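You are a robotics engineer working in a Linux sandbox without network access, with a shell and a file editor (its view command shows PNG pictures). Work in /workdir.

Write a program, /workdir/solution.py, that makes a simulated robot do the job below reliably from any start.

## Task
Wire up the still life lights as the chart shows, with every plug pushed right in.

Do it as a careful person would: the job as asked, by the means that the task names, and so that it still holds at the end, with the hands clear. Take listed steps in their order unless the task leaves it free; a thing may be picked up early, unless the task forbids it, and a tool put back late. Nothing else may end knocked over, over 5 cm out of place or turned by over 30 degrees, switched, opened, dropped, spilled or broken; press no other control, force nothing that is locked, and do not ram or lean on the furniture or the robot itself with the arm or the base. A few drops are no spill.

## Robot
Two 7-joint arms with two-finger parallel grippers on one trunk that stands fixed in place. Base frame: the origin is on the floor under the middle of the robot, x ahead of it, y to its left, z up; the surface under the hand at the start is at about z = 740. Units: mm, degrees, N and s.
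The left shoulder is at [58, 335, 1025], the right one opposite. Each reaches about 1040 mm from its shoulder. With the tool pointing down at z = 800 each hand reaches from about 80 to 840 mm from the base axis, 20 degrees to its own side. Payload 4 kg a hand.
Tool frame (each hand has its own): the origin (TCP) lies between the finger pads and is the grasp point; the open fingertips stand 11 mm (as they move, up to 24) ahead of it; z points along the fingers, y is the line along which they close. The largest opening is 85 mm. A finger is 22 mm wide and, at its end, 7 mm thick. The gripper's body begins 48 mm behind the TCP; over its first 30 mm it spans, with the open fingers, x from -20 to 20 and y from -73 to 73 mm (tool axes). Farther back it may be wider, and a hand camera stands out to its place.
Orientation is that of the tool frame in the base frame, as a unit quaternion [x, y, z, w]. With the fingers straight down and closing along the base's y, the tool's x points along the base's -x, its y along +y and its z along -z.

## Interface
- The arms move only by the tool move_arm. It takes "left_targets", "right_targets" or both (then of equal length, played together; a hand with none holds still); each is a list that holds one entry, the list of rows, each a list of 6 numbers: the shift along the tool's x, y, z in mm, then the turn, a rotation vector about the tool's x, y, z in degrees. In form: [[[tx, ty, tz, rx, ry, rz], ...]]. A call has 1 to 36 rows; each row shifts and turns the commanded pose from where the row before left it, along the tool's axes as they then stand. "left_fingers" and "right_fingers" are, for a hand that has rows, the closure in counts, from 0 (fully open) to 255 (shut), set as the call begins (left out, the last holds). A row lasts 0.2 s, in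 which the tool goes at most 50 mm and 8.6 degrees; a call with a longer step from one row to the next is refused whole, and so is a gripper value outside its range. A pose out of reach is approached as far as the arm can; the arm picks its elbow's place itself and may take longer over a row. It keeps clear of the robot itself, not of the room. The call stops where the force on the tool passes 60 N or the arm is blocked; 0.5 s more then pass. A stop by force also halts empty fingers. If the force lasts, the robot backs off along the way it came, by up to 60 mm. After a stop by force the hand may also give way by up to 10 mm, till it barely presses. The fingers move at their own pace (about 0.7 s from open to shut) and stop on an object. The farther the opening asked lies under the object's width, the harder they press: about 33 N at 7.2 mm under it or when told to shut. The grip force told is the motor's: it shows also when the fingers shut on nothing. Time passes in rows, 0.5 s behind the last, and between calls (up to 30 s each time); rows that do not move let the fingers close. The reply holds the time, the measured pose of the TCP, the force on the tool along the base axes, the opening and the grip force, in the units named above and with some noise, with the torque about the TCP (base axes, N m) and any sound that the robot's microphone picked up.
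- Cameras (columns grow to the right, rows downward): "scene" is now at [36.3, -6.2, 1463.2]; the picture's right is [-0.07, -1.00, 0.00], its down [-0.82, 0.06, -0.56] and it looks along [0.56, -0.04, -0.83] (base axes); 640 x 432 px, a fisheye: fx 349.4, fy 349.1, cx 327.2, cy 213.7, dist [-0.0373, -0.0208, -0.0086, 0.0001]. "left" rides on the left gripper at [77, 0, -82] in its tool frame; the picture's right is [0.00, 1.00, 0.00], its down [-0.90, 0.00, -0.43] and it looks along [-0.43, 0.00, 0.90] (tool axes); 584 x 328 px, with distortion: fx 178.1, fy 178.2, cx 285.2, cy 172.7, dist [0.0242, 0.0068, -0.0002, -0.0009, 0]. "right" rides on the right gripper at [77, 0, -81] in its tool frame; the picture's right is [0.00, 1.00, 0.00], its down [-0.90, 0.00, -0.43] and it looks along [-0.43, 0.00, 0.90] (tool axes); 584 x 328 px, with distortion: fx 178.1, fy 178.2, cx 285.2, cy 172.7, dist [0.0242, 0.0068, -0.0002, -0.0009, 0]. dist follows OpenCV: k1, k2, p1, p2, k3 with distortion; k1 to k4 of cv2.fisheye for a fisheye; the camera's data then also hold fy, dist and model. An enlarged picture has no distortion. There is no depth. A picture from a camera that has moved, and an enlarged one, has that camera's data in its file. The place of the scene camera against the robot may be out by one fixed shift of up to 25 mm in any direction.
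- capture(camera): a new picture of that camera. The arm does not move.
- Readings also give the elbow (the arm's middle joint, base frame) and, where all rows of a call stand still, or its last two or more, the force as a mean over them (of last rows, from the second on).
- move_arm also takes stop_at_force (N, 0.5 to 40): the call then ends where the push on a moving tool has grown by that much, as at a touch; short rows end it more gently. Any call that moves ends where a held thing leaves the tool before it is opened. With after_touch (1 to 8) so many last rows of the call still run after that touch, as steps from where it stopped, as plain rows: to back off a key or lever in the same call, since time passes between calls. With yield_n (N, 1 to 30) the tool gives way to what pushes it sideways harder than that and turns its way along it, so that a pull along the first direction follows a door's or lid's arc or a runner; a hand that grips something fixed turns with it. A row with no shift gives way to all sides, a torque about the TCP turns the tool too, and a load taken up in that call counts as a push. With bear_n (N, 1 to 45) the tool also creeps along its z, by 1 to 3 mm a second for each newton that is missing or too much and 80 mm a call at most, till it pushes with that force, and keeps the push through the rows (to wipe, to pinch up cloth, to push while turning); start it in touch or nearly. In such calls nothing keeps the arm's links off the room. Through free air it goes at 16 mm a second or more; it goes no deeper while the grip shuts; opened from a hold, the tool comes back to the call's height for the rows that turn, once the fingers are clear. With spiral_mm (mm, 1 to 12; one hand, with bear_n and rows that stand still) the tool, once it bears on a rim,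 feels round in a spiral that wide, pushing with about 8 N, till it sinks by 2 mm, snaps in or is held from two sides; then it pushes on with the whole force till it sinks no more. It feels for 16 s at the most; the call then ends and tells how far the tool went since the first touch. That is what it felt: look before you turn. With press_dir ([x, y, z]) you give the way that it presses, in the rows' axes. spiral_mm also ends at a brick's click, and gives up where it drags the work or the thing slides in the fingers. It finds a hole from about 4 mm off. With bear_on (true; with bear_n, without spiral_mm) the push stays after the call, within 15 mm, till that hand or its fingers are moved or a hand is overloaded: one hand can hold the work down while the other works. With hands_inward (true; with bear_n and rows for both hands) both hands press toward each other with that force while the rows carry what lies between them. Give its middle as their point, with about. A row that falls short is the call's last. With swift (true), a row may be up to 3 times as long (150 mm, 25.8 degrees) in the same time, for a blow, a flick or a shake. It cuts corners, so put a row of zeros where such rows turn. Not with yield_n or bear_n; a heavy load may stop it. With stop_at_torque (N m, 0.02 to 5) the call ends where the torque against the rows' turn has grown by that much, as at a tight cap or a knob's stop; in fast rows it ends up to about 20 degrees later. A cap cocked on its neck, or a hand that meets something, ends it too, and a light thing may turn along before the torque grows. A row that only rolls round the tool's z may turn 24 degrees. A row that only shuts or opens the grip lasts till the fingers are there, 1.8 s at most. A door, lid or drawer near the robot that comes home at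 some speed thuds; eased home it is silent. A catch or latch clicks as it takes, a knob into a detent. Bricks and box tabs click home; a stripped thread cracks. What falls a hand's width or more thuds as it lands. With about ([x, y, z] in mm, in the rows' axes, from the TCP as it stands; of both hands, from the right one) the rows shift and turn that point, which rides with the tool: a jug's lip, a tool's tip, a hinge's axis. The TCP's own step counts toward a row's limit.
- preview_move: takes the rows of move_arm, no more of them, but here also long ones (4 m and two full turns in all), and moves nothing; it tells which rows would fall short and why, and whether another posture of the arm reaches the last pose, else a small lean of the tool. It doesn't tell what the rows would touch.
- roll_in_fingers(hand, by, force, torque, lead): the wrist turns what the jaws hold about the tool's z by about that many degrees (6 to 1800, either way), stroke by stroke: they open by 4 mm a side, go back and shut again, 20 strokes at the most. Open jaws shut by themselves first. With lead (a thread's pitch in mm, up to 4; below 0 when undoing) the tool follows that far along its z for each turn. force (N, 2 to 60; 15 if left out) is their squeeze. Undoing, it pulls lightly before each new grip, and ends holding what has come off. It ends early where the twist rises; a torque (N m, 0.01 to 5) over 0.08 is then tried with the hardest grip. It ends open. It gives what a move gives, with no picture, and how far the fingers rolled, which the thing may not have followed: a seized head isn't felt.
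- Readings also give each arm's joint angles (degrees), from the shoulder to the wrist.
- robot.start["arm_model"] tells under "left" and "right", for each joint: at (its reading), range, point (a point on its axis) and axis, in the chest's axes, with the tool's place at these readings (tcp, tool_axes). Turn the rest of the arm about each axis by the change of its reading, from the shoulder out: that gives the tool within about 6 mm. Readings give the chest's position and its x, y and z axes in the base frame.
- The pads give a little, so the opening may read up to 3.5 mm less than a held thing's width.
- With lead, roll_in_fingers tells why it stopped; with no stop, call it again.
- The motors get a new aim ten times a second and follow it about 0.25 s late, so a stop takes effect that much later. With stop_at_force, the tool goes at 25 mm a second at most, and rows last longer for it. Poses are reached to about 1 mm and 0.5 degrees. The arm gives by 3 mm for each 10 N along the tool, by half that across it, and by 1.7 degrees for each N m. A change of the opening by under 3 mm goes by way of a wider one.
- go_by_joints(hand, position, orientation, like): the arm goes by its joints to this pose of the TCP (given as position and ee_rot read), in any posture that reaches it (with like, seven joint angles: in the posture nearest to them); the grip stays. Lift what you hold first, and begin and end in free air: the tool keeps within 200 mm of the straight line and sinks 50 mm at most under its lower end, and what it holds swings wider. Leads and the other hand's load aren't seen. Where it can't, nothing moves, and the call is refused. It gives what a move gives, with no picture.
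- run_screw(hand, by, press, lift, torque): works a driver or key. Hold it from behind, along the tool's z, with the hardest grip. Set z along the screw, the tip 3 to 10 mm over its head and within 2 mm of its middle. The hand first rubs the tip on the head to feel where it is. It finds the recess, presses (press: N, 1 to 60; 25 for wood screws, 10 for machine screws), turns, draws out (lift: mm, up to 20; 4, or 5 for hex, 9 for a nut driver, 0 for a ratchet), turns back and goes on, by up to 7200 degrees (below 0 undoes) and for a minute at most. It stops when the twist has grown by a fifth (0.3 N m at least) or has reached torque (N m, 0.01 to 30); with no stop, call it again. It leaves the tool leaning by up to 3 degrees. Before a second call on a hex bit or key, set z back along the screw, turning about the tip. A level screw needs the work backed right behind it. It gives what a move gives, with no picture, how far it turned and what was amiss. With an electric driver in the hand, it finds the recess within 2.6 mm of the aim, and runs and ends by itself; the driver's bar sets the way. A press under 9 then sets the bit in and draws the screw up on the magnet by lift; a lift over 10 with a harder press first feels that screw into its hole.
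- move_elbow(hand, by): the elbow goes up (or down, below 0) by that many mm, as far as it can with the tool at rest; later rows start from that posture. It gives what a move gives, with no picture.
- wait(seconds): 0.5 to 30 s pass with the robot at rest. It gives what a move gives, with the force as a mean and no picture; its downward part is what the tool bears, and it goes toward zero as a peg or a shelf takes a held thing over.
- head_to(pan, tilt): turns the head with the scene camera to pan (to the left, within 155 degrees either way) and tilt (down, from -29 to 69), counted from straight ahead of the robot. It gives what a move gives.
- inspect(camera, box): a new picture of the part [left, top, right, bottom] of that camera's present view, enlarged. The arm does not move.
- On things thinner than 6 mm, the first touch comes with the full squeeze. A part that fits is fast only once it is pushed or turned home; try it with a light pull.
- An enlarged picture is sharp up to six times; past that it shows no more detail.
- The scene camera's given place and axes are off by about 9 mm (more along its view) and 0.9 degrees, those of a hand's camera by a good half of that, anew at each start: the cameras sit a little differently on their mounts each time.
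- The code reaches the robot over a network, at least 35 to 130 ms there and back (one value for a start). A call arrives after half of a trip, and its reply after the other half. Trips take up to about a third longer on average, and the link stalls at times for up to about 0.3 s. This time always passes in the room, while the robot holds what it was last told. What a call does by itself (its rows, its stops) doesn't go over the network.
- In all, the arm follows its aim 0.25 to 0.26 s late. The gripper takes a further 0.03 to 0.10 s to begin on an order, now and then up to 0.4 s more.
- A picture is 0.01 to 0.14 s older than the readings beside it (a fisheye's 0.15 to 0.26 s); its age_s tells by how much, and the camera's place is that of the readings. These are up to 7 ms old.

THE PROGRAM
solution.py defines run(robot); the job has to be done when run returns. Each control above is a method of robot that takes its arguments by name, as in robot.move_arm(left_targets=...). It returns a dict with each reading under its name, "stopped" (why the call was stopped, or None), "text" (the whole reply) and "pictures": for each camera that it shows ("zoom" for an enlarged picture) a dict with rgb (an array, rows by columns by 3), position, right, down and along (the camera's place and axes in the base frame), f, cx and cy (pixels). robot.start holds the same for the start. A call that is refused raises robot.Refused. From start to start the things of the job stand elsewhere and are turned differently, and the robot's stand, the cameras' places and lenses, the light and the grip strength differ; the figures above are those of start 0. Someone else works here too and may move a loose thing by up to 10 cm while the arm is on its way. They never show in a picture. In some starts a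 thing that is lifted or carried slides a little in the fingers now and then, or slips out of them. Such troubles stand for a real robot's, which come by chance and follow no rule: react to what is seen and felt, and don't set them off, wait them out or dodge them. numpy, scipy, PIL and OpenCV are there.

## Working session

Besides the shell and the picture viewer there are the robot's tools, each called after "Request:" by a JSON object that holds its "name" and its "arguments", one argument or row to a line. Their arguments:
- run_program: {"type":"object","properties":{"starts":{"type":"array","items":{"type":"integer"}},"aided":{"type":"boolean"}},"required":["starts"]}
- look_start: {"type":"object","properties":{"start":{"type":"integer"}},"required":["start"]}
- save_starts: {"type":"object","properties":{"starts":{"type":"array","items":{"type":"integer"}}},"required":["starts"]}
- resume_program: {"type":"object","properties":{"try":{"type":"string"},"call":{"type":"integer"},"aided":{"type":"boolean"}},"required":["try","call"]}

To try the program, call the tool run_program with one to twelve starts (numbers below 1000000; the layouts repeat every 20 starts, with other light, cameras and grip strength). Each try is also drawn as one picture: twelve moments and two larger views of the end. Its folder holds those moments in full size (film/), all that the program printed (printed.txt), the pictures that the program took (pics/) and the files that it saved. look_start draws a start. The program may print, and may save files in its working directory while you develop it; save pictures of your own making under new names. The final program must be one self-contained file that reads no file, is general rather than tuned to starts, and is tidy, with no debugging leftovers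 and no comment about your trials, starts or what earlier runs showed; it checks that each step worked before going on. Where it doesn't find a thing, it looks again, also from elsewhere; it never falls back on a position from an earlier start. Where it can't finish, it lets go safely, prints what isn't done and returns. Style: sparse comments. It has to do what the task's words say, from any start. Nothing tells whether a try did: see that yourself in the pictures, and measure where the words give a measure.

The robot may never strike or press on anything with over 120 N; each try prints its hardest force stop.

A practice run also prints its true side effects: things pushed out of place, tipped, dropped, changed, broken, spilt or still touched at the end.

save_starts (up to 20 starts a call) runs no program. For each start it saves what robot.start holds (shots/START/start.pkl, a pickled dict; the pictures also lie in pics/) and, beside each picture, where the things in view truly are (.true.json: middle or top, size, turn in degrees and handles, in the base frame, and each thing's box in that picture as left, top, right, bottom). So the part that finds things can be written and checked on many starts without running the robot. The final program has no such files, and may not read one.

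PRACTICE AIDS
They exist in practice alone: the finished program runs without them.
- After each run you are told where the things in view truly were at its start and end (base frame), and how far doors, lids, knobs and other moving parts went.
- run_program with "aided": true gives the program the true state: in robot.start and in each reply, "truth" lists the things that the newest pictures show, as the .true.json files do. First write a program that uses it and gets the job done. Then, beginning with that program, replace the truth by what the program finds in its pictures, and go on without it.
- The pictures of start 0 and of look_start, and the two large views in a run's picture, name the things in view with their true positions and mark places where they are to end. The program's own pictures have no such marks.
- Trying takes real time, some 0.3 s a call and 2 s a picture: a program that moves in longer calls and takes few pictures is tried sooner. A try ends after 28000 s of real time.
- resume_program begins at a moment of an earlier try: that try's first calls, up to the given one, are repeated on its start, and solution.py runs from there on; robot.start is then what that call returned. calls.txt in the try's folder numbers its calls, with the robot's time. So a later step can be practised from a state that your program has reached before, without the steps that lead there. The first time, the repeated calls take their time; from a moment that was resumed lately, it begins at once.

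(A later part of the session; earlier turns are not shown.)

```bash
cd /workdir && sed -n 1,420p parts/c_job.py
```

```text
# ---------------------------------------------------------------- the table

APRON = 270  # depth of the free table in front of the row of devices
LANE = 130  # how far in front of the row the leads are carried
HEAD_POSES = [(0, 55), (0, 47), (15, 52), (-15, 52), (0, 62)]


class Bench:
    """What the scene camera tells: where the devices stand and where the loose leads lie."""

    def __init__(self, link):
        self.link = link
        self.devices = [Device("dimmer", "grey", 210, 100, 75, {"IN": 75, "1": 25, "2": -25, "3": -75}),
                        Device("battery", "grey", 100, 100, 85, {"OUT": 0}),
                        *(Device(f"{c} spotlight", c, 64, 100, 85, {c.upper(): 0}) for c in ("red", "blue", "cream"))]
        self.dimmer = self.devices[0]
        self.owner = {socket: device for device in self.devices for socket in device.sockets}
        self.seated = set()
        self.shift, self.trued = np.zeros(3), False
        self.overview = self.table = self.allowed = None

    @property
    def origin(self):
        """The middle of the row's front, on the table."""
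        return np.array([np.median([d.face[0] for d in self.devices]), self.dimmer.face[1], TABLE_Z])

    def lane(self, y):
        return np.array([self.origin[0] - LANE, y, TABLE_Z])

    def socket(self, name):
        return self.owner[name].socket(name)

    def true_up(self, dimmer):
        """Takes over the dimmer's place as a hand measured it, and with it the scene camera's error."""
        if not self.trued:
            self.shift, self.trued = dimmer.face - self.dimmer.face, True
            for device in self.devices:
                device.face = device.face + self.shift
        self.dimmer.face, self.dimmer.yaw = dimmer.face, dimmer.yaw

    def turn_head(self, pan, tilt):
        self.link.call("head_to", pan=pan, tilt=tilt)
        self.overview = View(self.link.picture("scene"))
        self.overview.tone = table_tone(Plan([self.overview], (400, -450), (850, 450), TABLE_Z, 4).rgb)

    def zoom(self, corners):
        pixels = self.overview.pixel(np.array(corners) - self.shift)
        box = np.clip([pixels.min(0), pixels.max(0)], 0, self.overview.rgb.shape[1::-1])
        picture = self.link.picture("scene", box.ravel())
        return View({**picture, "position": picture["position"] + self.shift}, tone=self.overview.tone)

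    def locate_devices(self, plan, rim):
        """Finds the devices, or those that have left their measured places; tells whether all have a place."""
        free = plan.rgb.max(-1) > 0
        for device in self.devices:
            score, point, yaw = match_device(plan, device, range(-36, 37, 3), free, rim)
            stay = 0.0
            if self.trued:
                stay = match_device(plan, device, device.yaw + np.arange(-4, 5, 2), plan.within(device.face, 14), rim)[0]
            if score >= 0.5 and stay < 0.85 * score:
                note(*(["NOTE moved", device.name] if self.trued else []))
                device.face, device.yaw = at_height(point, SOCKET_Z) - FOOT_INSET * ahead(yaw), yaw
            elif device.face is None:
                return False
            free &= ~plan.within(device.face, device.width / 2 + 20)
        return True

    def find_devices(self):
        for pan, tilt in HEAD_POSES:
            self.turn_head(pan, tilt)
            if self.locate_devices(Plan([self.overview], (350, -650), (950, 650), TABLE_Z, 3), 6):
                return
        raise Trouble("not all of the devices are in sight")

    def find_chart(self):
        for aside, half in ((60, 320), (0, 400), (180, 280), (-120, 280)):
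            middle = self.origin + (250, aside, 165)
            chart = read_chart(self.zoom([middle + (0, y, z) for y in (-half, half) for z in (-150, 130)]), middle)
            note(f"chart {aside} {bool(chart)}")
            if chart:
                return chart
        return None

    def read_wiring(self):
        """The chart's leads, those of the right side and the inner ones first, each from its inner end."""
        chart = self.find_chart()
        if not chart:
            for pan, tilt in ((0, 35), (15, 40), (-15, 40)):
                self.turn_head(pan, tilt)
                if chart := self.find_chart():
                    break
            else:
                raise Trouble("the chart cannot be read")
            self.find_devices()
        place = {socket: self.socket(socket)[1] - self.origin[1] for socket in self.owner}
        ends = {colour: sorted(sockets, key=lambda s: abs(place[s])) for colour, sockets in chart.items()}
        return dict(sorted(ends.items(), key=lambda item: (place[item[1][1]] > 0, abs(place[item[1][1]]))))

    def survey(self):
        middle = self.origin
        views = [self.zoom([middle + (x, y + side, 0) for x in (-310, 80) for side in (-240, 240)])
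                 for y in (-50, 370, -470)]
        self.locate_devices(Plan(views, middle[:2] - (160, 520), middle[:2] + (120, 520), TABLE_Z, 2), 4)
        self.table = Plan(views, middle[:2] - (340, 700), middle[:2] + (80, 600), PLUG_Z, 1)
        self.allowed = self.open_table(self.table, views[0].origin)

    def open_table(self, plan, eye):
        """The part of a plan that is table, and that neither a device nor a seated plug hides from the eye."""
        hidden = np.zeros(plan.rgb.shape[:2], np.uint8)
        solids = [[d.face + u * ahead(d.yaw) + w * ahead(d.yaw + 90) + (z - 40) * UP for u in (0, d.depth + 30)
                   for w in (-d.width / 2 - 15, d.width / 2 + 15) for z in (0, 135)] for d in self.devices]
        solids += [[self.socket(s) + u * ahead(self.owner[s].yaw) + w * ahead(self.owner[s].yaw + 90)
                    for u in (0, -38) for w in (-12, 12)] for s in self.seated]
        for corners in solids:
            rays = np.array(corners) - eye
            flat = eye + rays * ((plan.low[2] - eye[2]) / rays[:, 2:])
            outline = ((flat - plan.low)[:, 1::-1] / plan.step).astype(np.int32)
            cv2.fillConvexPoly(hidden, cv2.convexHull(outline), 1)
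        return (hidden == 0) & (plan.points[..., 0] > self.origin[0] - APRON)

    def loose_plugs(self, colour):
        return [p for p in find_plugs(self.table, colour, self.allowed, 2) if p.score > 0.85]

    def stretches(self, colour, near):
        """Pieces of a lead's cable by which it could be taken, the nearest to a point first."""
        plan = self.table
        allowed = self.allowed & (plan.room(colour, self.allowed) > 20)
        bodies = (ndimage.gaussian_filter(plan.mask(colour), 3 / plan.step) > 0.75) & self.allowed
        if bodies.any():
            allowed &= ndimage.distance_transform_edt(~bodies) * plan.step > 25
        for reach in (70, 100, 140, 200, 300, 500, 1500):
            while found := find_stretch(plan, colour, allowed & plan.within(near, reach)):
                yield found
                allowed &= ~plan.within(found[0], 25)

    def lead_area(self, colour, right, left):
        """The area of a lead that lies on the table between two lines."""
        x, y = self.table.points[..., 0] - self.origin[0], self.table.points[..., 1]
        zone = self.allowed & (y > right) & (y < left) & (x < -25)
        return (self.table.mask(colour)[zone] > 0.6).sum() * self.table.step ** 2

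    def clearance(self, pose):
        """How far the gripper at this pose stays, sideways, from the devices and seated plugs that reach up to it."""
        points, least = pose.place(SHELL), np.inf
        for d in self.devices:
            u, w = (points - d.face) @ ahead(d.yaw), (points - d.face) @ ahead(d.yaw + 90)
            boxes = [(0, 0, d.width / 2, d.height)] + ([(25, 0, 48, 135)] if "spot" in d.name else [])
            boxes += [(-40, side, 8, 47) for name, side in d.sockets.items() if name in self.seated]
            for front, side, half, height in boxes:
                low = points[:, 2] < TABLE_Z + height + 4
                least = min(least, np.maximum(front - u, np.abs(w - side) - half)[low].min(initial=np.inf))
        return least

    def free_spots(self, colour, goal, hands):
        """Places for a plug that are clear of the other leads, the best first."""
        room = self.table.room(colour, self.allowed)
        front = min(d.face[0] for d in self.devices if abs(d.face[1] - goal[1]) < 250 or d is self.dimmer)
        spots = np.array([(front - x, goal[1] + y, PLUG_Z) for x in range(80, 220, 10) for y in range(-400, 401, 10)])
        clear = np.min([self.table.value(room, spots + (u, 0, 0)) for u in (-25, -10, 5, 20)], 0)
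        cost = 15 * np.maximum(0, 26 - clear) + np.abs(spots[:, 1] - goal[1]) + 0.5 * np.abs(front - 95 - spots[:, 0])
        for hand in hands:
            cost += 20 * np.maximum(0, np.hypot(spots[:, 0] - 110, spots[:, 1] - hand.shoulder[1]) - 660)
        return spots[np.argsort(cost)]

    def free_lane(self, colour, hand):
        """The middle of the emptiest stretch of the lane on a hand's side."""
        room = np.minimum(self.table.room(colour, self.allowed), 50)
        stretch = np.array([(x, y, 0) for x in (-50, 0, 50) for y in range(-140, 141, 20)])
        middles = [self.lane(self.origin[1] + hand.side * y) for y in range(0, 481, 40)]
        return max(middles, key=lambda middle: self.table.value(room, middle + stretch).mean())


def clutter(plan, plug, pose):
    """The area of leads where the fingertips would come down beside a plug."""
    u, w = np.mgrid[-14:15, -20:21]
    points = pose.place([0, 0, GRIP_DEPTH]) + u[..., None] * ahead(pose.yaw) + w[..., None] * ahead(pose.yaw + 90)
    own = np.abs((points - plug.centre) @ ahead(plug.yaw + 90)) < 11
    leads = np.max([plan.value(plan.mask(c), points) * ~(own & (c in (plug.colour, "black"))) for c in COLOURS], 0)
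    return float((leads > 0.6).sum())


def grasp_pose(plug, skew=0):
    tilt = TILT + np.clip(plug.pitch, -12, 12)
    pose = pose_with([0, 0, GRIP_DEPTH], plug.centre - GRIP_BEHIND * ahead(plug.yaw + skew), plug.yaw + skew, tilt)
    lowest = pose.place([[11, 0, FINGER_REACH], [-11, 0, FINGER_REACH]])[:, 2].min()
    return pose.shifted(max(0, TABLE_Z + 1 - lowest) * UP)


def pinch_pose(point, yaw):
    return Pose(at_height(point, TABLE_Z + FINGER_REACH + 0.3), yaw, 0)


# ---------------------------------------------------------------- the job

class Job:
    def __init__(self, robot):
        self.link = Link(robot)
        self.hands = [Hand(self.link, name) for name in ("left", "right")]
        self.bench = Bench(self.link)
        self.wiring, self.hold = {}, None
        self.brought, self.unchecked, self.doubted = set(), set(), set()
        self.set_aside, self.relaid, self.unplugged = Counter(), Counter(), Counter()
        self.misses = defaultdict(list)

    # -------- measuring

    def survey(self):
        for hand in self.hands:
            hand.park()
        self.bench.survey()

    def calibrate(self, hand):
        """Finds how the hand's camera sits on its mount, from the dimmer's sockets seen from several sides."""
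        dimmer, sightings, misfit = replace(self.bench.dimmer), [], np.inf
        stands = [((-100, 0, 100), 0, 28), ((-70, -40, 65), 28, 15), ((-70, 40, 65), -28, 15),
                  ((-105, 0, 50), 0, 25), ((-55, 0, 115), 0, 5)]
        for (x, y, z), yaw, tilt in stands:
            point = dimmer.face + x * ahead(dimmer.yaw) + y * ahead(dimmer.yaw + 90) + z * UP
            hand.attempt(Pose(point, yaw, tilt), fingers=0, pause=3)
            view = hand.look(dimmer.face - 10 * UP, 330)
            if not sightings:
                dimmer = sight_front(view, dimmer, 50) or dimmer
            rings = find_rings(view, dimmer, dimmer.sockets, 12, 10)
            if len(rings) >= (2 if sightings else 3):
                sightings.append((view.picture, rings))
                hand.fix, dimmer.face, dimmer.yaw, misfit = fit_mount(sightings, dimmer)
            elif not sightings:
                break
        note(f"  calib {len(sightings)} {hand.fix} {dimmer.face} {dimmer.yaw:.1f} {misfit:.2f}")
        if len(sightings) < 4 or misfit > 1.0:
            hand.fix = np.zeros(6)
            raise Trouble(f"the {hand.name} camera did not see the dimmer's sockets well")
        self.bench.true_up(dimmer)
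        hand.calibrated = True

    def search(self, colour):
        """Looks for a lead's plugs with the hand cameras, along the row."""
        note(f"SEARCH {colour}")
        plugs = []
        for hand in self.hands:
            for aside in (480, 150):
                point = self.bench.lane(self.bench.origin[1] + hand.side * aside)
                hand.attempt(Pose(point + (-40, 0, 250), hand.bearing(point) + 5 * hand.side, 0), fingers=0, pause=3)
                view = hand.look(point, 620)
                plan = Plan([view], point[:2] - (180, 230), point[:2] + (200, 230), PLUG_Z, 1)
                allowed = self.bench.open_table(plan, view.origin) & (plan.points[..., 0] > point[0] - 120)
                plugs += [plug for plug in find_plugs(plan, colour, allowed, 1)
                          if plug.score > 0.85 and all(gap(plug.centre, p.centre) > 12 for p in plugs)]
            hand.park()
        return sorted(plugs, key=lambda plug: -plug.score)

    def examine(self, hand, plug, skew):
        """Measures a plug from two stands above it."""
        views = []
        for offset, height, span, reach, turn in ((65, CARRY_Z, 190, 32, 60), (0, CARRY_Z - 25, 150, 18, 35)):
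            pose = grasp_pose(plug, skew).at(height)
            stands = [pose.shifted(side * offset * ahead(pose.yaw + 90)) for side in (1, -1)]
            pose = min(stands, key=lambda p: max(hand.distance(p.point), 560) + 4 * max(0, 10 - hand.twist(p)))
            if self.bench.clearance(pose) < 10:
                pose = pose.at(CARRY_Z + 35)
            hand.attempt(pose, fingers=WIDE if skew else AJAR, pause=3)
            views.append(hand.look(plug.centre, span))
            plan = Plan(views[-1:], plug.centre[:2] - 80, plug.centre[:2] + 80, plug.centre[2], 0.75)
            found = [p for p in find_plugs(plan, plug.colour, plan.within(plug.centre, reach + 15), 0.5)
                     if p.score > 0.8 and gap(p.centre, plug.centre) < reach and abs(wrap(p.yaw - plug.yaw)) < turn]
            if not found:
                raise Trouble(f"the {plug.colour} plug is not where it was seen")
            nearest = min(found, key=lambda p: gap(p.centre, plug.centre))
            plug, misfit = fit_plug(views, nearest, 0.3 if len(views) == 1 else 10)
        note(f"  plug {plug.centre - self.bench.origin} yaw {plug.yaw:.1f} pitch {plug.pitch:.1f} misfit {misfit:.2f}")
        if misfit > 0.5:
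            raise Trouble(f"the {plug.colour} plug's outline is unclear")
        if plug.centre[2] < PLUG_Z + 2.5 and abs(plug.pitch) < 5:
            flat, _ = fit_plug(views[1:], replace(plug, centre=at_height(plug.centre, PLUG_Z), pitch=0.0), 0.01)
            plug = replace(flat, pitch=0.0)
        return plug

    def sight_socket(self, hand, socket):
        """Measures where a socket is by its ring, and which way it faces by its device's foot."""
        device = self.bench.owner[socket]
        view = hand.look(device.face - 20 * UP, device.width + 160)
        ring = find_ring(view, device.socket(socket), device.yaw, 16, 12)
        if ring is None and (moved := sight_front(view, device, 45)):
            note("NOTE ring by outline")
            ring = find_ring(view, moved.socket(socket), moved.yaw, 10, 10)
        if ring is None:
            raise Trouble(f"the {socket} socket is not where it was seen")
        place = view.hit(ring, SOCKET_Z)
        note(f"  {socket} off {place - device.socket(socket)} yaw {device.yaw:.1f}")
        device.pin(socket, place, device.yaw)
        front = sight_front(view, device, 3 + abs(device.sockets[socket]) / 15)
        if front:
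            device.pin(socket, place, front.yaw)
        note(f"  yaw {device.yaw:.1f} {bool(front)}")

    def still_filled(self, hand, socket):
        """Looks at a socket that was filled; it is empty again if its ring shows."""
        device = self.bench.owner[socket]
        hand.move(Hold(hand).lookout(device, socket).shifted(15 * UP), fingers=AJAR, pause=3)
        view = hand.look(device.face - 20 * UP, device.width + 160)
        self.unchecked.discard(socket)
        if find_ring(view, device.socket(socket), device.yaw, 16, 12, least=0.78) is None:
            return True
        note(f"NOTE {socket} is empty")
        self.vacate(socket)
        return False

    def recheck(self, hand):
        for socket in sorted(self.to_check(hand), key=lambda s: -hand.side * self.bench.socket(s)[1]):
            self.still_filled(hand, socket)

    # -------- handling

    def pick(self, hand, plug, skew):
        self.misses[plug.colour].append(plug.centre)
        plug = self.examine(hand, plug, skew)
        pose = grasp_pose(plug, skew)
        if self.bench.clearance(pose) < 2:
            raise Trouble(f"the {plug.colour} plug lies too near a device")
        hand.close_on(pose)
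        if not 11 < hand.opening < 14.5:
            raise Trouble(f"the {plug.colour} plug is not squarely in the fingers")
        centre = (plug.centre - hand.point) @ hand.axes * [1, 0, 1]
        exact = plug.pitch == 0 or abs(plug.pitch) < 12 and self.relaid[plug.colour] % 2 == 1
        self.lift(Hold(hand, plug.colour, centre, np.clip(hand.pose.tilt - plug.pitch, -10, 35), exact))

    def lift(self, hold):
        """Raises what the fingers have closed on, and puts it back if it is caught."""
        hand, low = hold.hand, hold.hand.pose
        hand.move(low.shifted(12 * UP), step=6, pause=0)
        if hand.attempt(low.at(CARRY_Z), stop_at_force=5, pause=0)["stopped"] or hand.opening < hold.least_opening:
            hand.attempt(low.shifted(4 * UP), step=20)
            raise Trouble(f"the {hold.colour} lead did not come up freely")
        self.hold = hold
        self.misses[hold.colour].clear()

    def carry(self, *poses, **options):
        hold = self.hold
        try:
            hold.hand.move(*poses, **options)
        finally:
            if hold.hand.opening < 1:
                self.hold = None
        if hold.hand.opening < hold.least_opening:
            raise Trouble(f"the {hold.colour} lead slipped in the fingers")

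    def hoist(self, y):
        """Lifts the held lead clear of the table and carries it along the lane."""
        hold, start = self.hold, self.bench.lane(self.hold.hand.point[1])
        self.brought.discard(hold.colour)
        self.carry(hold.hanging(start, HANG_Z - 90), step=24, blend=3, pause=3)
        self.carry(hold.hanging(start), hold.hanging(self.bench.lane(y)), step=40, blend=SWING_ROWS)

    def swing_over(self, landing):
        self.hoist(landing[1])
        self.carry(*self.hold.laying(landing), step=18, blend=3, pause=0)

    def lay_down(self, spot, yaw=0):
        hand, pose = self.hold.hand, self.hold.pose(spot, yaw)
        self.carry(pose.at(CARRY_Z), pose.shifted(45 * UP), step=25, pause=0)
        hand.attempt(pose.shifted(0.5 * UP), step=5, stop_at_force=3)
        self.let_go()

    def lay_aside(self, goal, *other_hands):
        """Lays the held plug on a free place near the goal, to be taken up anew."""
        hold = self.hold
        hands = [hold.hand, *other_hands]
        for spot in self.bench.free_spots(hold.colour, goal, hands)[:160:8]:
            pose = hold.pose(spot, 0)
            if self.bench.clearance(pose) > 5 and all(hand.reaches(pose.at(CARRY_Z), pose) for hand in hands):
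                note(f"  aside at {spot - self.bench.origin}")
                self.relaid[hold.colour] += 1
                return self.lay_down(spot)
        raise Trouble("there is no free place on the table")

    def set_down(self):
        """Lowers whatever is held onto the lane, by touch."""
        hand = self.hold.hand
        pose = replace(hand.pose, point=self.bench.lane(hand.point[1]), tilt=TILT)
        hand.attempt(pose.at(CARRY_Z), stop_at_force=4)
        hand.attempt(hand.pose.at(TABLE_Z + 35), stop_at_force=4)
        self.let_go()

    def let_go(self):
        hand, self.hold = self.hold.hand, None
        hand.release()

    def plug_in(self, socket):
        hold, hand, device = self.hold, self.hold.hand, self.bench.owner[socket]
        self.sight_socket(hand, socket)
        pose = hold.before(device, socket, 14)
        self.carry(pose.shifted(-6 * ahead(device.yaw) + 55 * UP), step=20, pause=0)
        self.carry(pose, stop_at_force=5)
        hand.settle(pose, 1.0)
        view = hand.look(hand.pose.place(hold.centre) + 12 * ahead(device.yaw), 100)
        ring = find_ring(view, device.socket(socket), device.yaw, 4, 4)
        if ring is None:
            raise Trouble(f"the {socket} socket is not in front of the plug")
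        note(f"  ring off {view.hit(ring, SOCKET_Z) - device.socket(socket)}")
        device.pin(socket, view.hit(ring, SOCKET_Z), device.yaw)
        pose = hold.before(device, socket, 3)
        self.carry(pose, step=4, pause=3)
        hand.settle(pose, 0.7)
        if not self.push_home(device, socket):
            self.draw_back(device, 32)
            raise Trouble(f"the {hold.colour} plug did not snap into {socket}")
        self.bench.seated.add(socket)
        self.unchecked.add(socket)
        self.relaid[hold.colour] = 0
        self.let_go()

    def push_home(self, device, socket):
        hand, inward = self.hold.hand, ahead(device.yaw)
        flush = self.hold.before(device, socket, -PIN)
        for stroke in (PIN + 5.5, 2.5, 2.5, 2.5):
            reply = hand.send(hand.rows([hand.pose.shifted(stroke * inward)], 2) + [STILL], stop_at_force=15)
            note(f"  push {hand.point - flush.point} force {hand.read('ft_force')}")
            if heard(reply, "snap"):
```

```bash
cd /workdir && sed -n 420,700p parts/c_job.py; cat parts/z_dev.py parts/x_fault.py parts/x_lift.py
```

```text
            if heard(reply, "snap"):
                return True
            if reply["stopped"] or (flush.point - hand.point) @ inward > 5:
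                break
        return False

    def draw_back(self, device, distance):
        """Pulls the held plug back, briskly so that the device stays behind; tells whether it popped out."""
        earlier, self.link.popped = self.link.popped, False
        self.carry(self.hold.hand.pose.shifted(-distance * ahead(device.yaw)), step=16)
        popped, self.link.popped = self.link.popped, earlier
        return popped

    def grip_seated(self, hand, socket):
        if not self.still_filled(hand, socket):
            raise Trouble(f"the plug has come out of {socket}")
        hand.close_on(Hold(hand).before(self.bench.owner[socket], socket, 3 - PIN))
        if not 11 < hand.opening < 14.5:
            raise Trouble(f"the plug in {socket} is not squarely in the fingers")

    def press(self, socket):
        """Pushes a plug home that may have come loose."""
        note(f"NOTE press {socket}")
        hand = self.nearest_hand(socket)
        self.grip_seated(hand, socket)
        hand.attempt(hand.pose.shifted(16 * ahead(self.bench.owner[socket].yaw)), step=2, stop_at_force=10)
        hand.release()
        self.doubted.remove(socket)

    def unplug(self, colour, socket):
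        """Takes a lead's seated end out again, so that the whole lead can be lifted."""
        note(f"NOTE unplug {socket}")
        hand = self.nearest_hand(socket)
        self.unplugged[colour] += 1
        self.grip_seated(hand, socket)
        self.hold, seat = Hold(hand, colour, exact=False), hand.pose
        if not self.draw_back(self.bench.owner[socket], 28):
            hand.attempt(seat, step=2, stop_at_force=12)
            self.doubted.add(socket)
            self.let_go()
            raise Trouble(f"the {colour} plug did not come out of {socket}")
        self.vacate(socket)
        self.carry(hand.pose.at(CARRY_Z), stop_at_force=5, pause=0)

    def spread_out(self, colour, near):
        """Takes a loose lead by its cable and lays it out along the lane."""
        note(f"TUG {colour} near {near - self.bench.origin}")
        options = ((hand, pinch_pose(point, yaw + turn)) for point, yaw in self.bench.stretches(colour, near)
                   for hand in sorted(self.hands, key=lambda h: h.distance(point)) for turn in (0, 180))
        for hand, pose in options:
            if (not self.missed(colour, pose.point) and self.bench.clearance(pose) > 10
                    and hand.twist(pose) < 180 and hand.reaches(pose.at(CARRY_Z), pose)):
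                break
        else:
            raise Trouble(f"the {colour} lead cannot be taken anywhere")
        self.misses[colour].append(pose.point)
        hand.move(pose.at(CARRY_Z), fingers=AJAR, pause=3)
        view = hand.look(at_height(pose.point, TABLE_Z), 150)
        plan = Plan([view], pose.point[:2] - 50, pose.point[:2] + 50, TABLE_Z + 2, 0.75)
        found = find_stretch(plan, colour, plan.within(pose.point, 14))
        if not found:
            raise Trouble(f"the {colour} cable is not where it was seen")
        hand.close_on(pinch_pose(found[0], pose.yaw))
        if not 1.2 < hand.opening < 7:
            raise Trouble(f"the {colour} cable is not in the fingers")
        self.lift(Hold(hand, colour, least_opening=1.2))
        middle, outward = self.bench.free_lane(colour, hand), np.array([0, 130 * hand.side, 0])
        self.hoist((middle + outward)[1])
        end = self.hold.pose(middle - outward, hand.bearing(middle - outward) + 8 * hand.side).at(CARRY_Z)
        self.carry(self.hold.hanging(middle, HANG_Z - 280, 0, 35), end, step=18, blend=3)
        self.set_down()

    # -------- deciding

    def open_sockets(self, colour):
        return [s for s in self.wiring[colour] if s not in self.bench.seated]

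    def vacate(self, socket):
        for sockets in (self.bench.seated, self.unchecked, self.doubted):
            sockets.discard(socket)

    def nearest_hand(self, socket):
        return min(self.hands, key=lambda hand: hand.distance(self.bench.socket(socket)))

    def to_check(self, hand):
        return [socket for socket in self.unchecked if self.nearest_hand(socket) is hand]

    def missed(self, colour, point):
        return sum(gap(point, miss) < 20 for miss in self.misses[colour])

    def loose_plugs(self, colour):
        plugs = self.bench.loose_plugs(colour) or self.search(colour)
        note(f" {colour} plugs {[(p.centre[:2] - self.bench.origin[:2], round(p.yaw), round(p.score, 2)) for p in plugs]}")
        return [p for p in plugs if self.missed(colour, p.centre) < 2][:len(self.open_sockets(colour))]

    def best_grasp(self, plugs, hands):
        """The (hand, plug, skew) that promises the cleanest grasp, or None."""
        options = []
        for plug in plugs:
            for skew in (0, 15, -15, 30, -30):
                pose = grasp_pose(plug, skew)
                crowd = clutter(self.bench.table, plug, pose)
                cost = 3 * abs(skew) + crowd + 300 * self.missed(plug.colour, plug.centre) - 100 * plug.score
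                if crowd < 170 and self.bench.clearance(pose) > 6:
                    options += [(cost + 0.2 * hand.distance(pose.point), hand, plug, skew) for hand in hands]
        for cost, hand, plug, skew in sorted(options, key=lambda option: option[0]):
            pose = grasp_pose(plug, skew)
            if hand.distance(pose.point) < 850 and hand.reaches(pose.at(CARRY_Z), pose):
                note(f" {hand.name} takes {plug.centre[:2] - self.bench.origin[:2]} skew {skew} cost {cost:.0f} crowd {clutter(self.bench.table, plug, pose)}")
                return hand, plug, skew
        return None

    def take(self, plugs, hands):
        """Picks up one of the plugs, with one of these hands if it can; tells whether there was a way."""
        grasp = self.best_grasp(plugs, hands) or self.best_grasp(plugs, [h for h in self.hands if h not in hands])
        if grasp:
            self.pick(*grasp)
        return bool(grasp)

    def take_whole(self, colour, hands):
        """Picks up a loose lead by a plug; where none can be taken, spreads the lead out instead."""
        plugs = self.loose_plugs(colour)
        if not self.take(plugs, hands):
            self.spread_out(colour, [*(p.centre for p in plugs), *self.misses[colour], self.bench.origin][0])
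        return self.hold is not None

    def landing(self, hand, colour, *then):
        """Where this hand can set the lead's hanging end down near its outer socket, or None."""
        near, far = map(self.bench.socket, self.wiring[colour])
        hold, x = Hold(hand), min(self.bench.origin[0], far[0]) - 115
        for beyond in (20, -15, -50, -100):
            point = np.array([x, far[1] + np.sign(far[1] - near[1]) * beyond, TABLE_Z])
            if hand.reaches(hold.hanging(point), *hold.laying(point), *then):
                return point
        return None

    def in_the_way(self, colour):
        """A loose lead of the other side that lies where this side's leads are to go."""
        middle = self.bench.origin[1]
        place = {c: [self.bench.socket(s)[1] - middle for s in sockets] for c, sockets in self.wiring.items()}
        ours = [c for c in place if (sum(place[c]) > 0) == (sum(place[colour]) > 0)]
        span = middle + np.array([place[c] for c in ours])
        for other in reversed(self.wiring):
            if other not in ours and len(self.open_sockets(other)) == 2 and self.set_aside[other] < 3:
                margin = 0 if self.set_aside[other] else 60
                if self.bench.lead_area(other, span.min() - margin, span.max() + margin) > 250:
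                    return other
        return None

    def clear_away(self, colour):
        """Moves a loose lead to the free end of the table, beyond the row."""
        note(f"CLEAR {colour}")
        hand, origin = self.hands[1], self.bench.origin
        taken = any(self.bench.lead_area(c, origin[1] - 700, origin[1] - 480) > 500 for c in COLOURS if c != colour)
        spot = at_height(origin + (-80, -490 if taken else -625, 0), PLUG_Z)
        self.set_aside[colour] += 1
        if not self.take_whole(colour, [hand]):
            return
        if self.hold.hand is not hand:
            return self.lay_aside(origin, hand)
        self.swing_over(spot + (-30, 55, 0))
        self.carry(self.hold.pose(spot, hand.bearing(spot)).at(CARRY_Z), step=22, blend=3)
        self.lay_down(spot, hand.bearing(spot))

    def bring(self, colour):
        """Carries a whole lead to its sockets and plugs the held end in."""
        note(f"BRING {colour}")
        near = self.wiring[colour][0]
        device = self.bench.owner[near]
        landings = {hand: self.landing(hand, colour, *Hold(hand).plugging(device, near)) for hand in self.hands}
        able = [hand for hand in self.hands if landings[hand] is not None]
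        if seated := [s for s in self.wiring[colour] if s in self.bench.seated]:
            self.unplug(colour, seated[0])
        elif not self.take_whole(colour, able):
            return
        hand = self.hold.hand
        landing = landings[hand] if hand in able else self.landing(hand, colour)
        note(f"  landing {landing} {hand in able}")
        if landing is not None:
            self.swing_over(landing)
            self.brought.add(colour)
        if hand in able:
            self.carry(self.hold.lookout(device, near), step=22, blend=3)
            self.plug_in(near) if self.hold.exact else self.lay_aside(device.socket(near))
        else:
            self.lay_aside(device.socket(near), *able[:1])

    def connect(self, colour):
        """Plugs in one more end of a lead that lies near its sockets; tells whether one could be taken."""
        note(f"CONNECT {colour}")
        pairs = [(socket, plug) for plug in self.loose_plugs(colour) for socket in self.open_sockets(colour)]
        pairs.sort(key=lambda p: gap(self.bench.socket(p[0]), p[1].centre) + 200 * self.missed(colour, p[1].centre))
        for socket, plug in pairs:
            device = self.bench.owner[socket]
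            able = [hand for hand in self.hands if hand.reaches(*Hold(hand).plugging(device, socket))]
            if not self.take([plug], able):
                continue
            if self.hold.hand in able and self.hold.exact:
                self.carry(self.hold.lookout(device, socket), step=25, pause=3)
                self.plug_in(socket)
            else:
                self.lay_aside(device.socket(socket), *([] if self.hold.hand in able else able))
            return True
        return False

    def advance(self, colour):
        whole = len(self.open_sockets(colour)) == 2
        if whole and colour not in self.brought:
            other = self.in_the_way(colour)
            self.clear_away(other) if other else self.bring(colour)
        elif not self.connect(colour):
            if not whole and self.unplugged[colour] >= 3:
                raise Trouble(f"the {colour} lead's loose plug cannot be taken")
            self.bring(colour)

    def recover(self):
        """Sets down what is held and brings the hands up."""
        if self.hold:
            hand = self.hold.hand
            try:
                self.carry(hand.pose.at(max(CARRY_Z, hand.point[2])), stop_at_force=6)
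                self.lay_aside(hand.point)
            except Trouble:
                if self.hold:
                    self.set_down()
        for hand in self.hands:
            if not hand.resting:
                hand.release()

    def open_steps(self):
        """What is still to be done, in its order, as (action, subject, number of tries)."""
        if self.link.popped:
            self.link.popped = False
            self.doubted |= self.bench.seated
        return [(self.calibrate, hand, 5) for hand in self.hands if not hand.calibrated] or [
            *((self.advance, colour, 16) for colour in self.wiring if self.open_sockets(colour)),
            *((self.press, socket, 3) for socket in sorted(self.doubted)),
            *((self.recheck, hand, 4) for hand in self.hands if self.to_check(hand))]

    def work(self):
        for hand in self.hands:
            hand.fold()
        self.bench.find_devices()
        self.wiring = self.bench.read_wiring()
        note(self.wiring)
        tries = Counter()
        while step := next((step for step in self.open_steps() if tries[step] < step[2]), None):
            tries[step] += 1
            action, subject, _ = step
            try:
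                self.survey()
                action(subject)
            except (Trouble, ValueError, cv2.error) as trouble:
                print(f"Looking again: {trouble}.")
                self.recover()
        for hand in self.hands:
            hand.park()

    def report(self):
        for colour, sockets in self.wiring.items():
            for socket in sockets:
                if socket not in self.bench.seated:
                    print(f"Not done: the {colour} lead is not plugged into {socket}.")
                elif socket in self.doubted:
                    print(f"Not done: the {colour} plug may be loose in {socket}.")
        print(f"{len(self.bench.seated)} of {len(self.bench.owner)} plugs are in.")


def run(robot):
    job = Job(robot)
    try:
        job.work()
    except Trouble as trouble:
        print(f"Not done: {trouble}.")
    job.report()


# ---- development hooks
import builtins as _b, traceback as _tb, pickle as _pk
np.set_printoptions(precision=1, suppress=True, linewidth=200)
_log = open("log.txt", "w"); _rec = open("rec.pkl", "wb")
_state = {"calls": 0, "t": 0}
def print(*a):
    if not a: return
    _b.print(f"[{_state['calls']} {_state['t']:.0f}s]", *a, file=_log, flush=True)
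note = print
def _keep(n, k, r):
    r = dict(r); r["pictures"] = {c: {**p, "rgb": cv2.imencode(".png", p["rgb"])[1]} for c, p in r.get("pictures", {}).items()}
    _pk.dump((n, k, r), _rec); _rec.flush()
class _Spy:
    def __init__(s, r): s._r = r; s.start = r.start; s.Refused = r.Refused; _keep("start", {}, r.start)
    def __getattr__(s, n):
        def f(**k):
            try:
                r = getattr(s._r, n)(**k)
            except s.Refused as e:
                _state["calls"] += 1; _keep(n, k, {"refused": str(e)}); print("    > refused", n, str(e)[:120]); raise
            _keep(n, k, r)
            _state["calls"] += 1
            _state["t"] = r.get("time", _state["t"])
            if n != "preview_move":
                for l in r["text"].split("\n"):
                    if l.startswith(("heard", "stopped")) or "out of reach" in l: print("    >", l[:130])
            if r.get("truth"): _state["truth"] = r["truth"]
            return r
        return f
_run = run
def run(robot):
    try:
        _run(_Spy(robot))
    except Exception:
        print(_tb.format_exc()); _b.print("CRASH")


# ---- fault injection (development only)
_F = Counter()
_loose = Bench.loose_plugs
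def _blind(self, colour):
    plugs = _loose(self, colour)
    if colour == "white" and len(self.seated) == 1 and not _F["blind"]:
        _F["blind"] = 1; note("NOTE inject: scene blind"); return []
    return plugs
Bench.loose_plugs = _blind
_best = Job.best_grasp
def _nograsp(self, plugs, hands):
    if plugs and plugs[0].colour == "green" and len(self.bench.seated) == 3 and _F["nog"] < 2:
        _F["nog"] += 1; note("NOTE inject: no grasp"); return None
    if plugs and plugs[0].colour == "yellow" and len(self.bench.seated) == 6 and _F["noy"] < 2:
        _F["noy"] += 1; note("NOTE inject: no grasp"); return None
    return _best(self, plugs, hands)
Job.best_grasp = _nograsp
_carry = Job.carry
def _drop(self, *poses, **options):
    _carry(self, *poses, **options)
    if self.hold.colour == "black" and len(self.bench.seated) == 4 and not _F["drop"] and self.hold.hand.point[2] > 1150:
        _F["drop"] = 1; note("NOTE inject: drop")
        self.hold.hand.grip(AJAR); self.hold.hand.grip(SHUT)
        _carry(self, self.hold.hand.pose)
Job.carry = _drop
_recheck = Job.recheck
def _pull(self, hand):
    if not _F["pull"]:
        _F["pull"] = 1
        for socket, out in (("RED", 30), ("2", 11)):
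            hand = self.nearest_hand(socket); device = self.bench.owner[socket]
            note(f"NOTE inject: pull {socket} by {out}")
            self.grip_seated(hand, socket)
            start = hand.pose
            hand.attempt(start.shifted(-out * ahead(device.yaw)), step=16)
            note("  pull", hand.point - start.point, hand.read("ft_force"))
            if out < 20: hand.attempt(start.shifted(-4 * ahead(device.yaw)), step=2); note("  pull", hand.point - start.point, hand.read("ft_force"))
            hand.release(); hand.park()
        return
    _recheck(self, hand)
Job.recheck = _pull


def _show(job, colour, tag):
    r = job.robot.capture(camera="scene")
    o = job.dimmer.face * [1, 1, 0]
    T = [t for t in r.get("truth", []) if t["name"] == colour + " plug"]
    print(tag, [(np.array(t["centre"]) - o, t["yaw"] + 90, t["tilt"]) for t in T], "elbows", job.hands[0].read("elbow"), job.hands[1].read("elbow"))

def _hang(hold, point, tilt=70):
    yaw = np.degrees(np.arctan2(point[1] - 335 * hold.hand.side, point[0] - 58))
    return pose_with(hold.centre, np.array(point, float), yaw * min(1, tilt / 70), tilt)

def run(robot):
    job = Job(robot)
    job.look_round(); job.survey()
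    hand = job.hands[1]
    job.calibrate(hand); job.survey()
    o = job.dimmer.face * [1, 1, 0]
    for colour, ya, yb in (("yellow", -560, -630), ("black", -400, -470), ("black", 190, 75), ("yellow", 300, 25)):
        try:
            plug = min(job.plugs[colour], key=lambda p: p.centre[1])
            job.pick(hand, plug, job.skew_for(hand, plug))
            hold = job.hold
            _show(job, colour, "picked")
            top = _hang(hold, at_height(o + (-100, plug.centre[1] - o[1] - 30, 0), 1290))
            hand.move(top, step=25)
            _show(job, colour, "top")
            hand.move(_hang(hold, o + (-50, ya, 1290)), step=25)
            _show(job, colour, "over")
            robot.wait(seconds=1.5)
            _show(job, colour, "over")
            hand.move(_hang(hold, o + (-50, ya, 1250)), _hang(hold, o + (-120, ya, 1200)), step=15)
            _show(job, colour, "touch")
            hand.move(_hang(hold, o + (-230, ya, 1070), 45), step=15)
            _show(job, colour, "back")
            hand.move(hold.pose(o + (-100, yb, CARRY_Z - 20), 0), step=15)
            _show(job, colour, "low")
            job.lay_down(o + (-90, yb, PLUG_Z))
            job.survey()
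            _show(job, colour, "laid")
        except Trouble as t:
            print("TROUBLE", t); job.recover(); job.survey()
```

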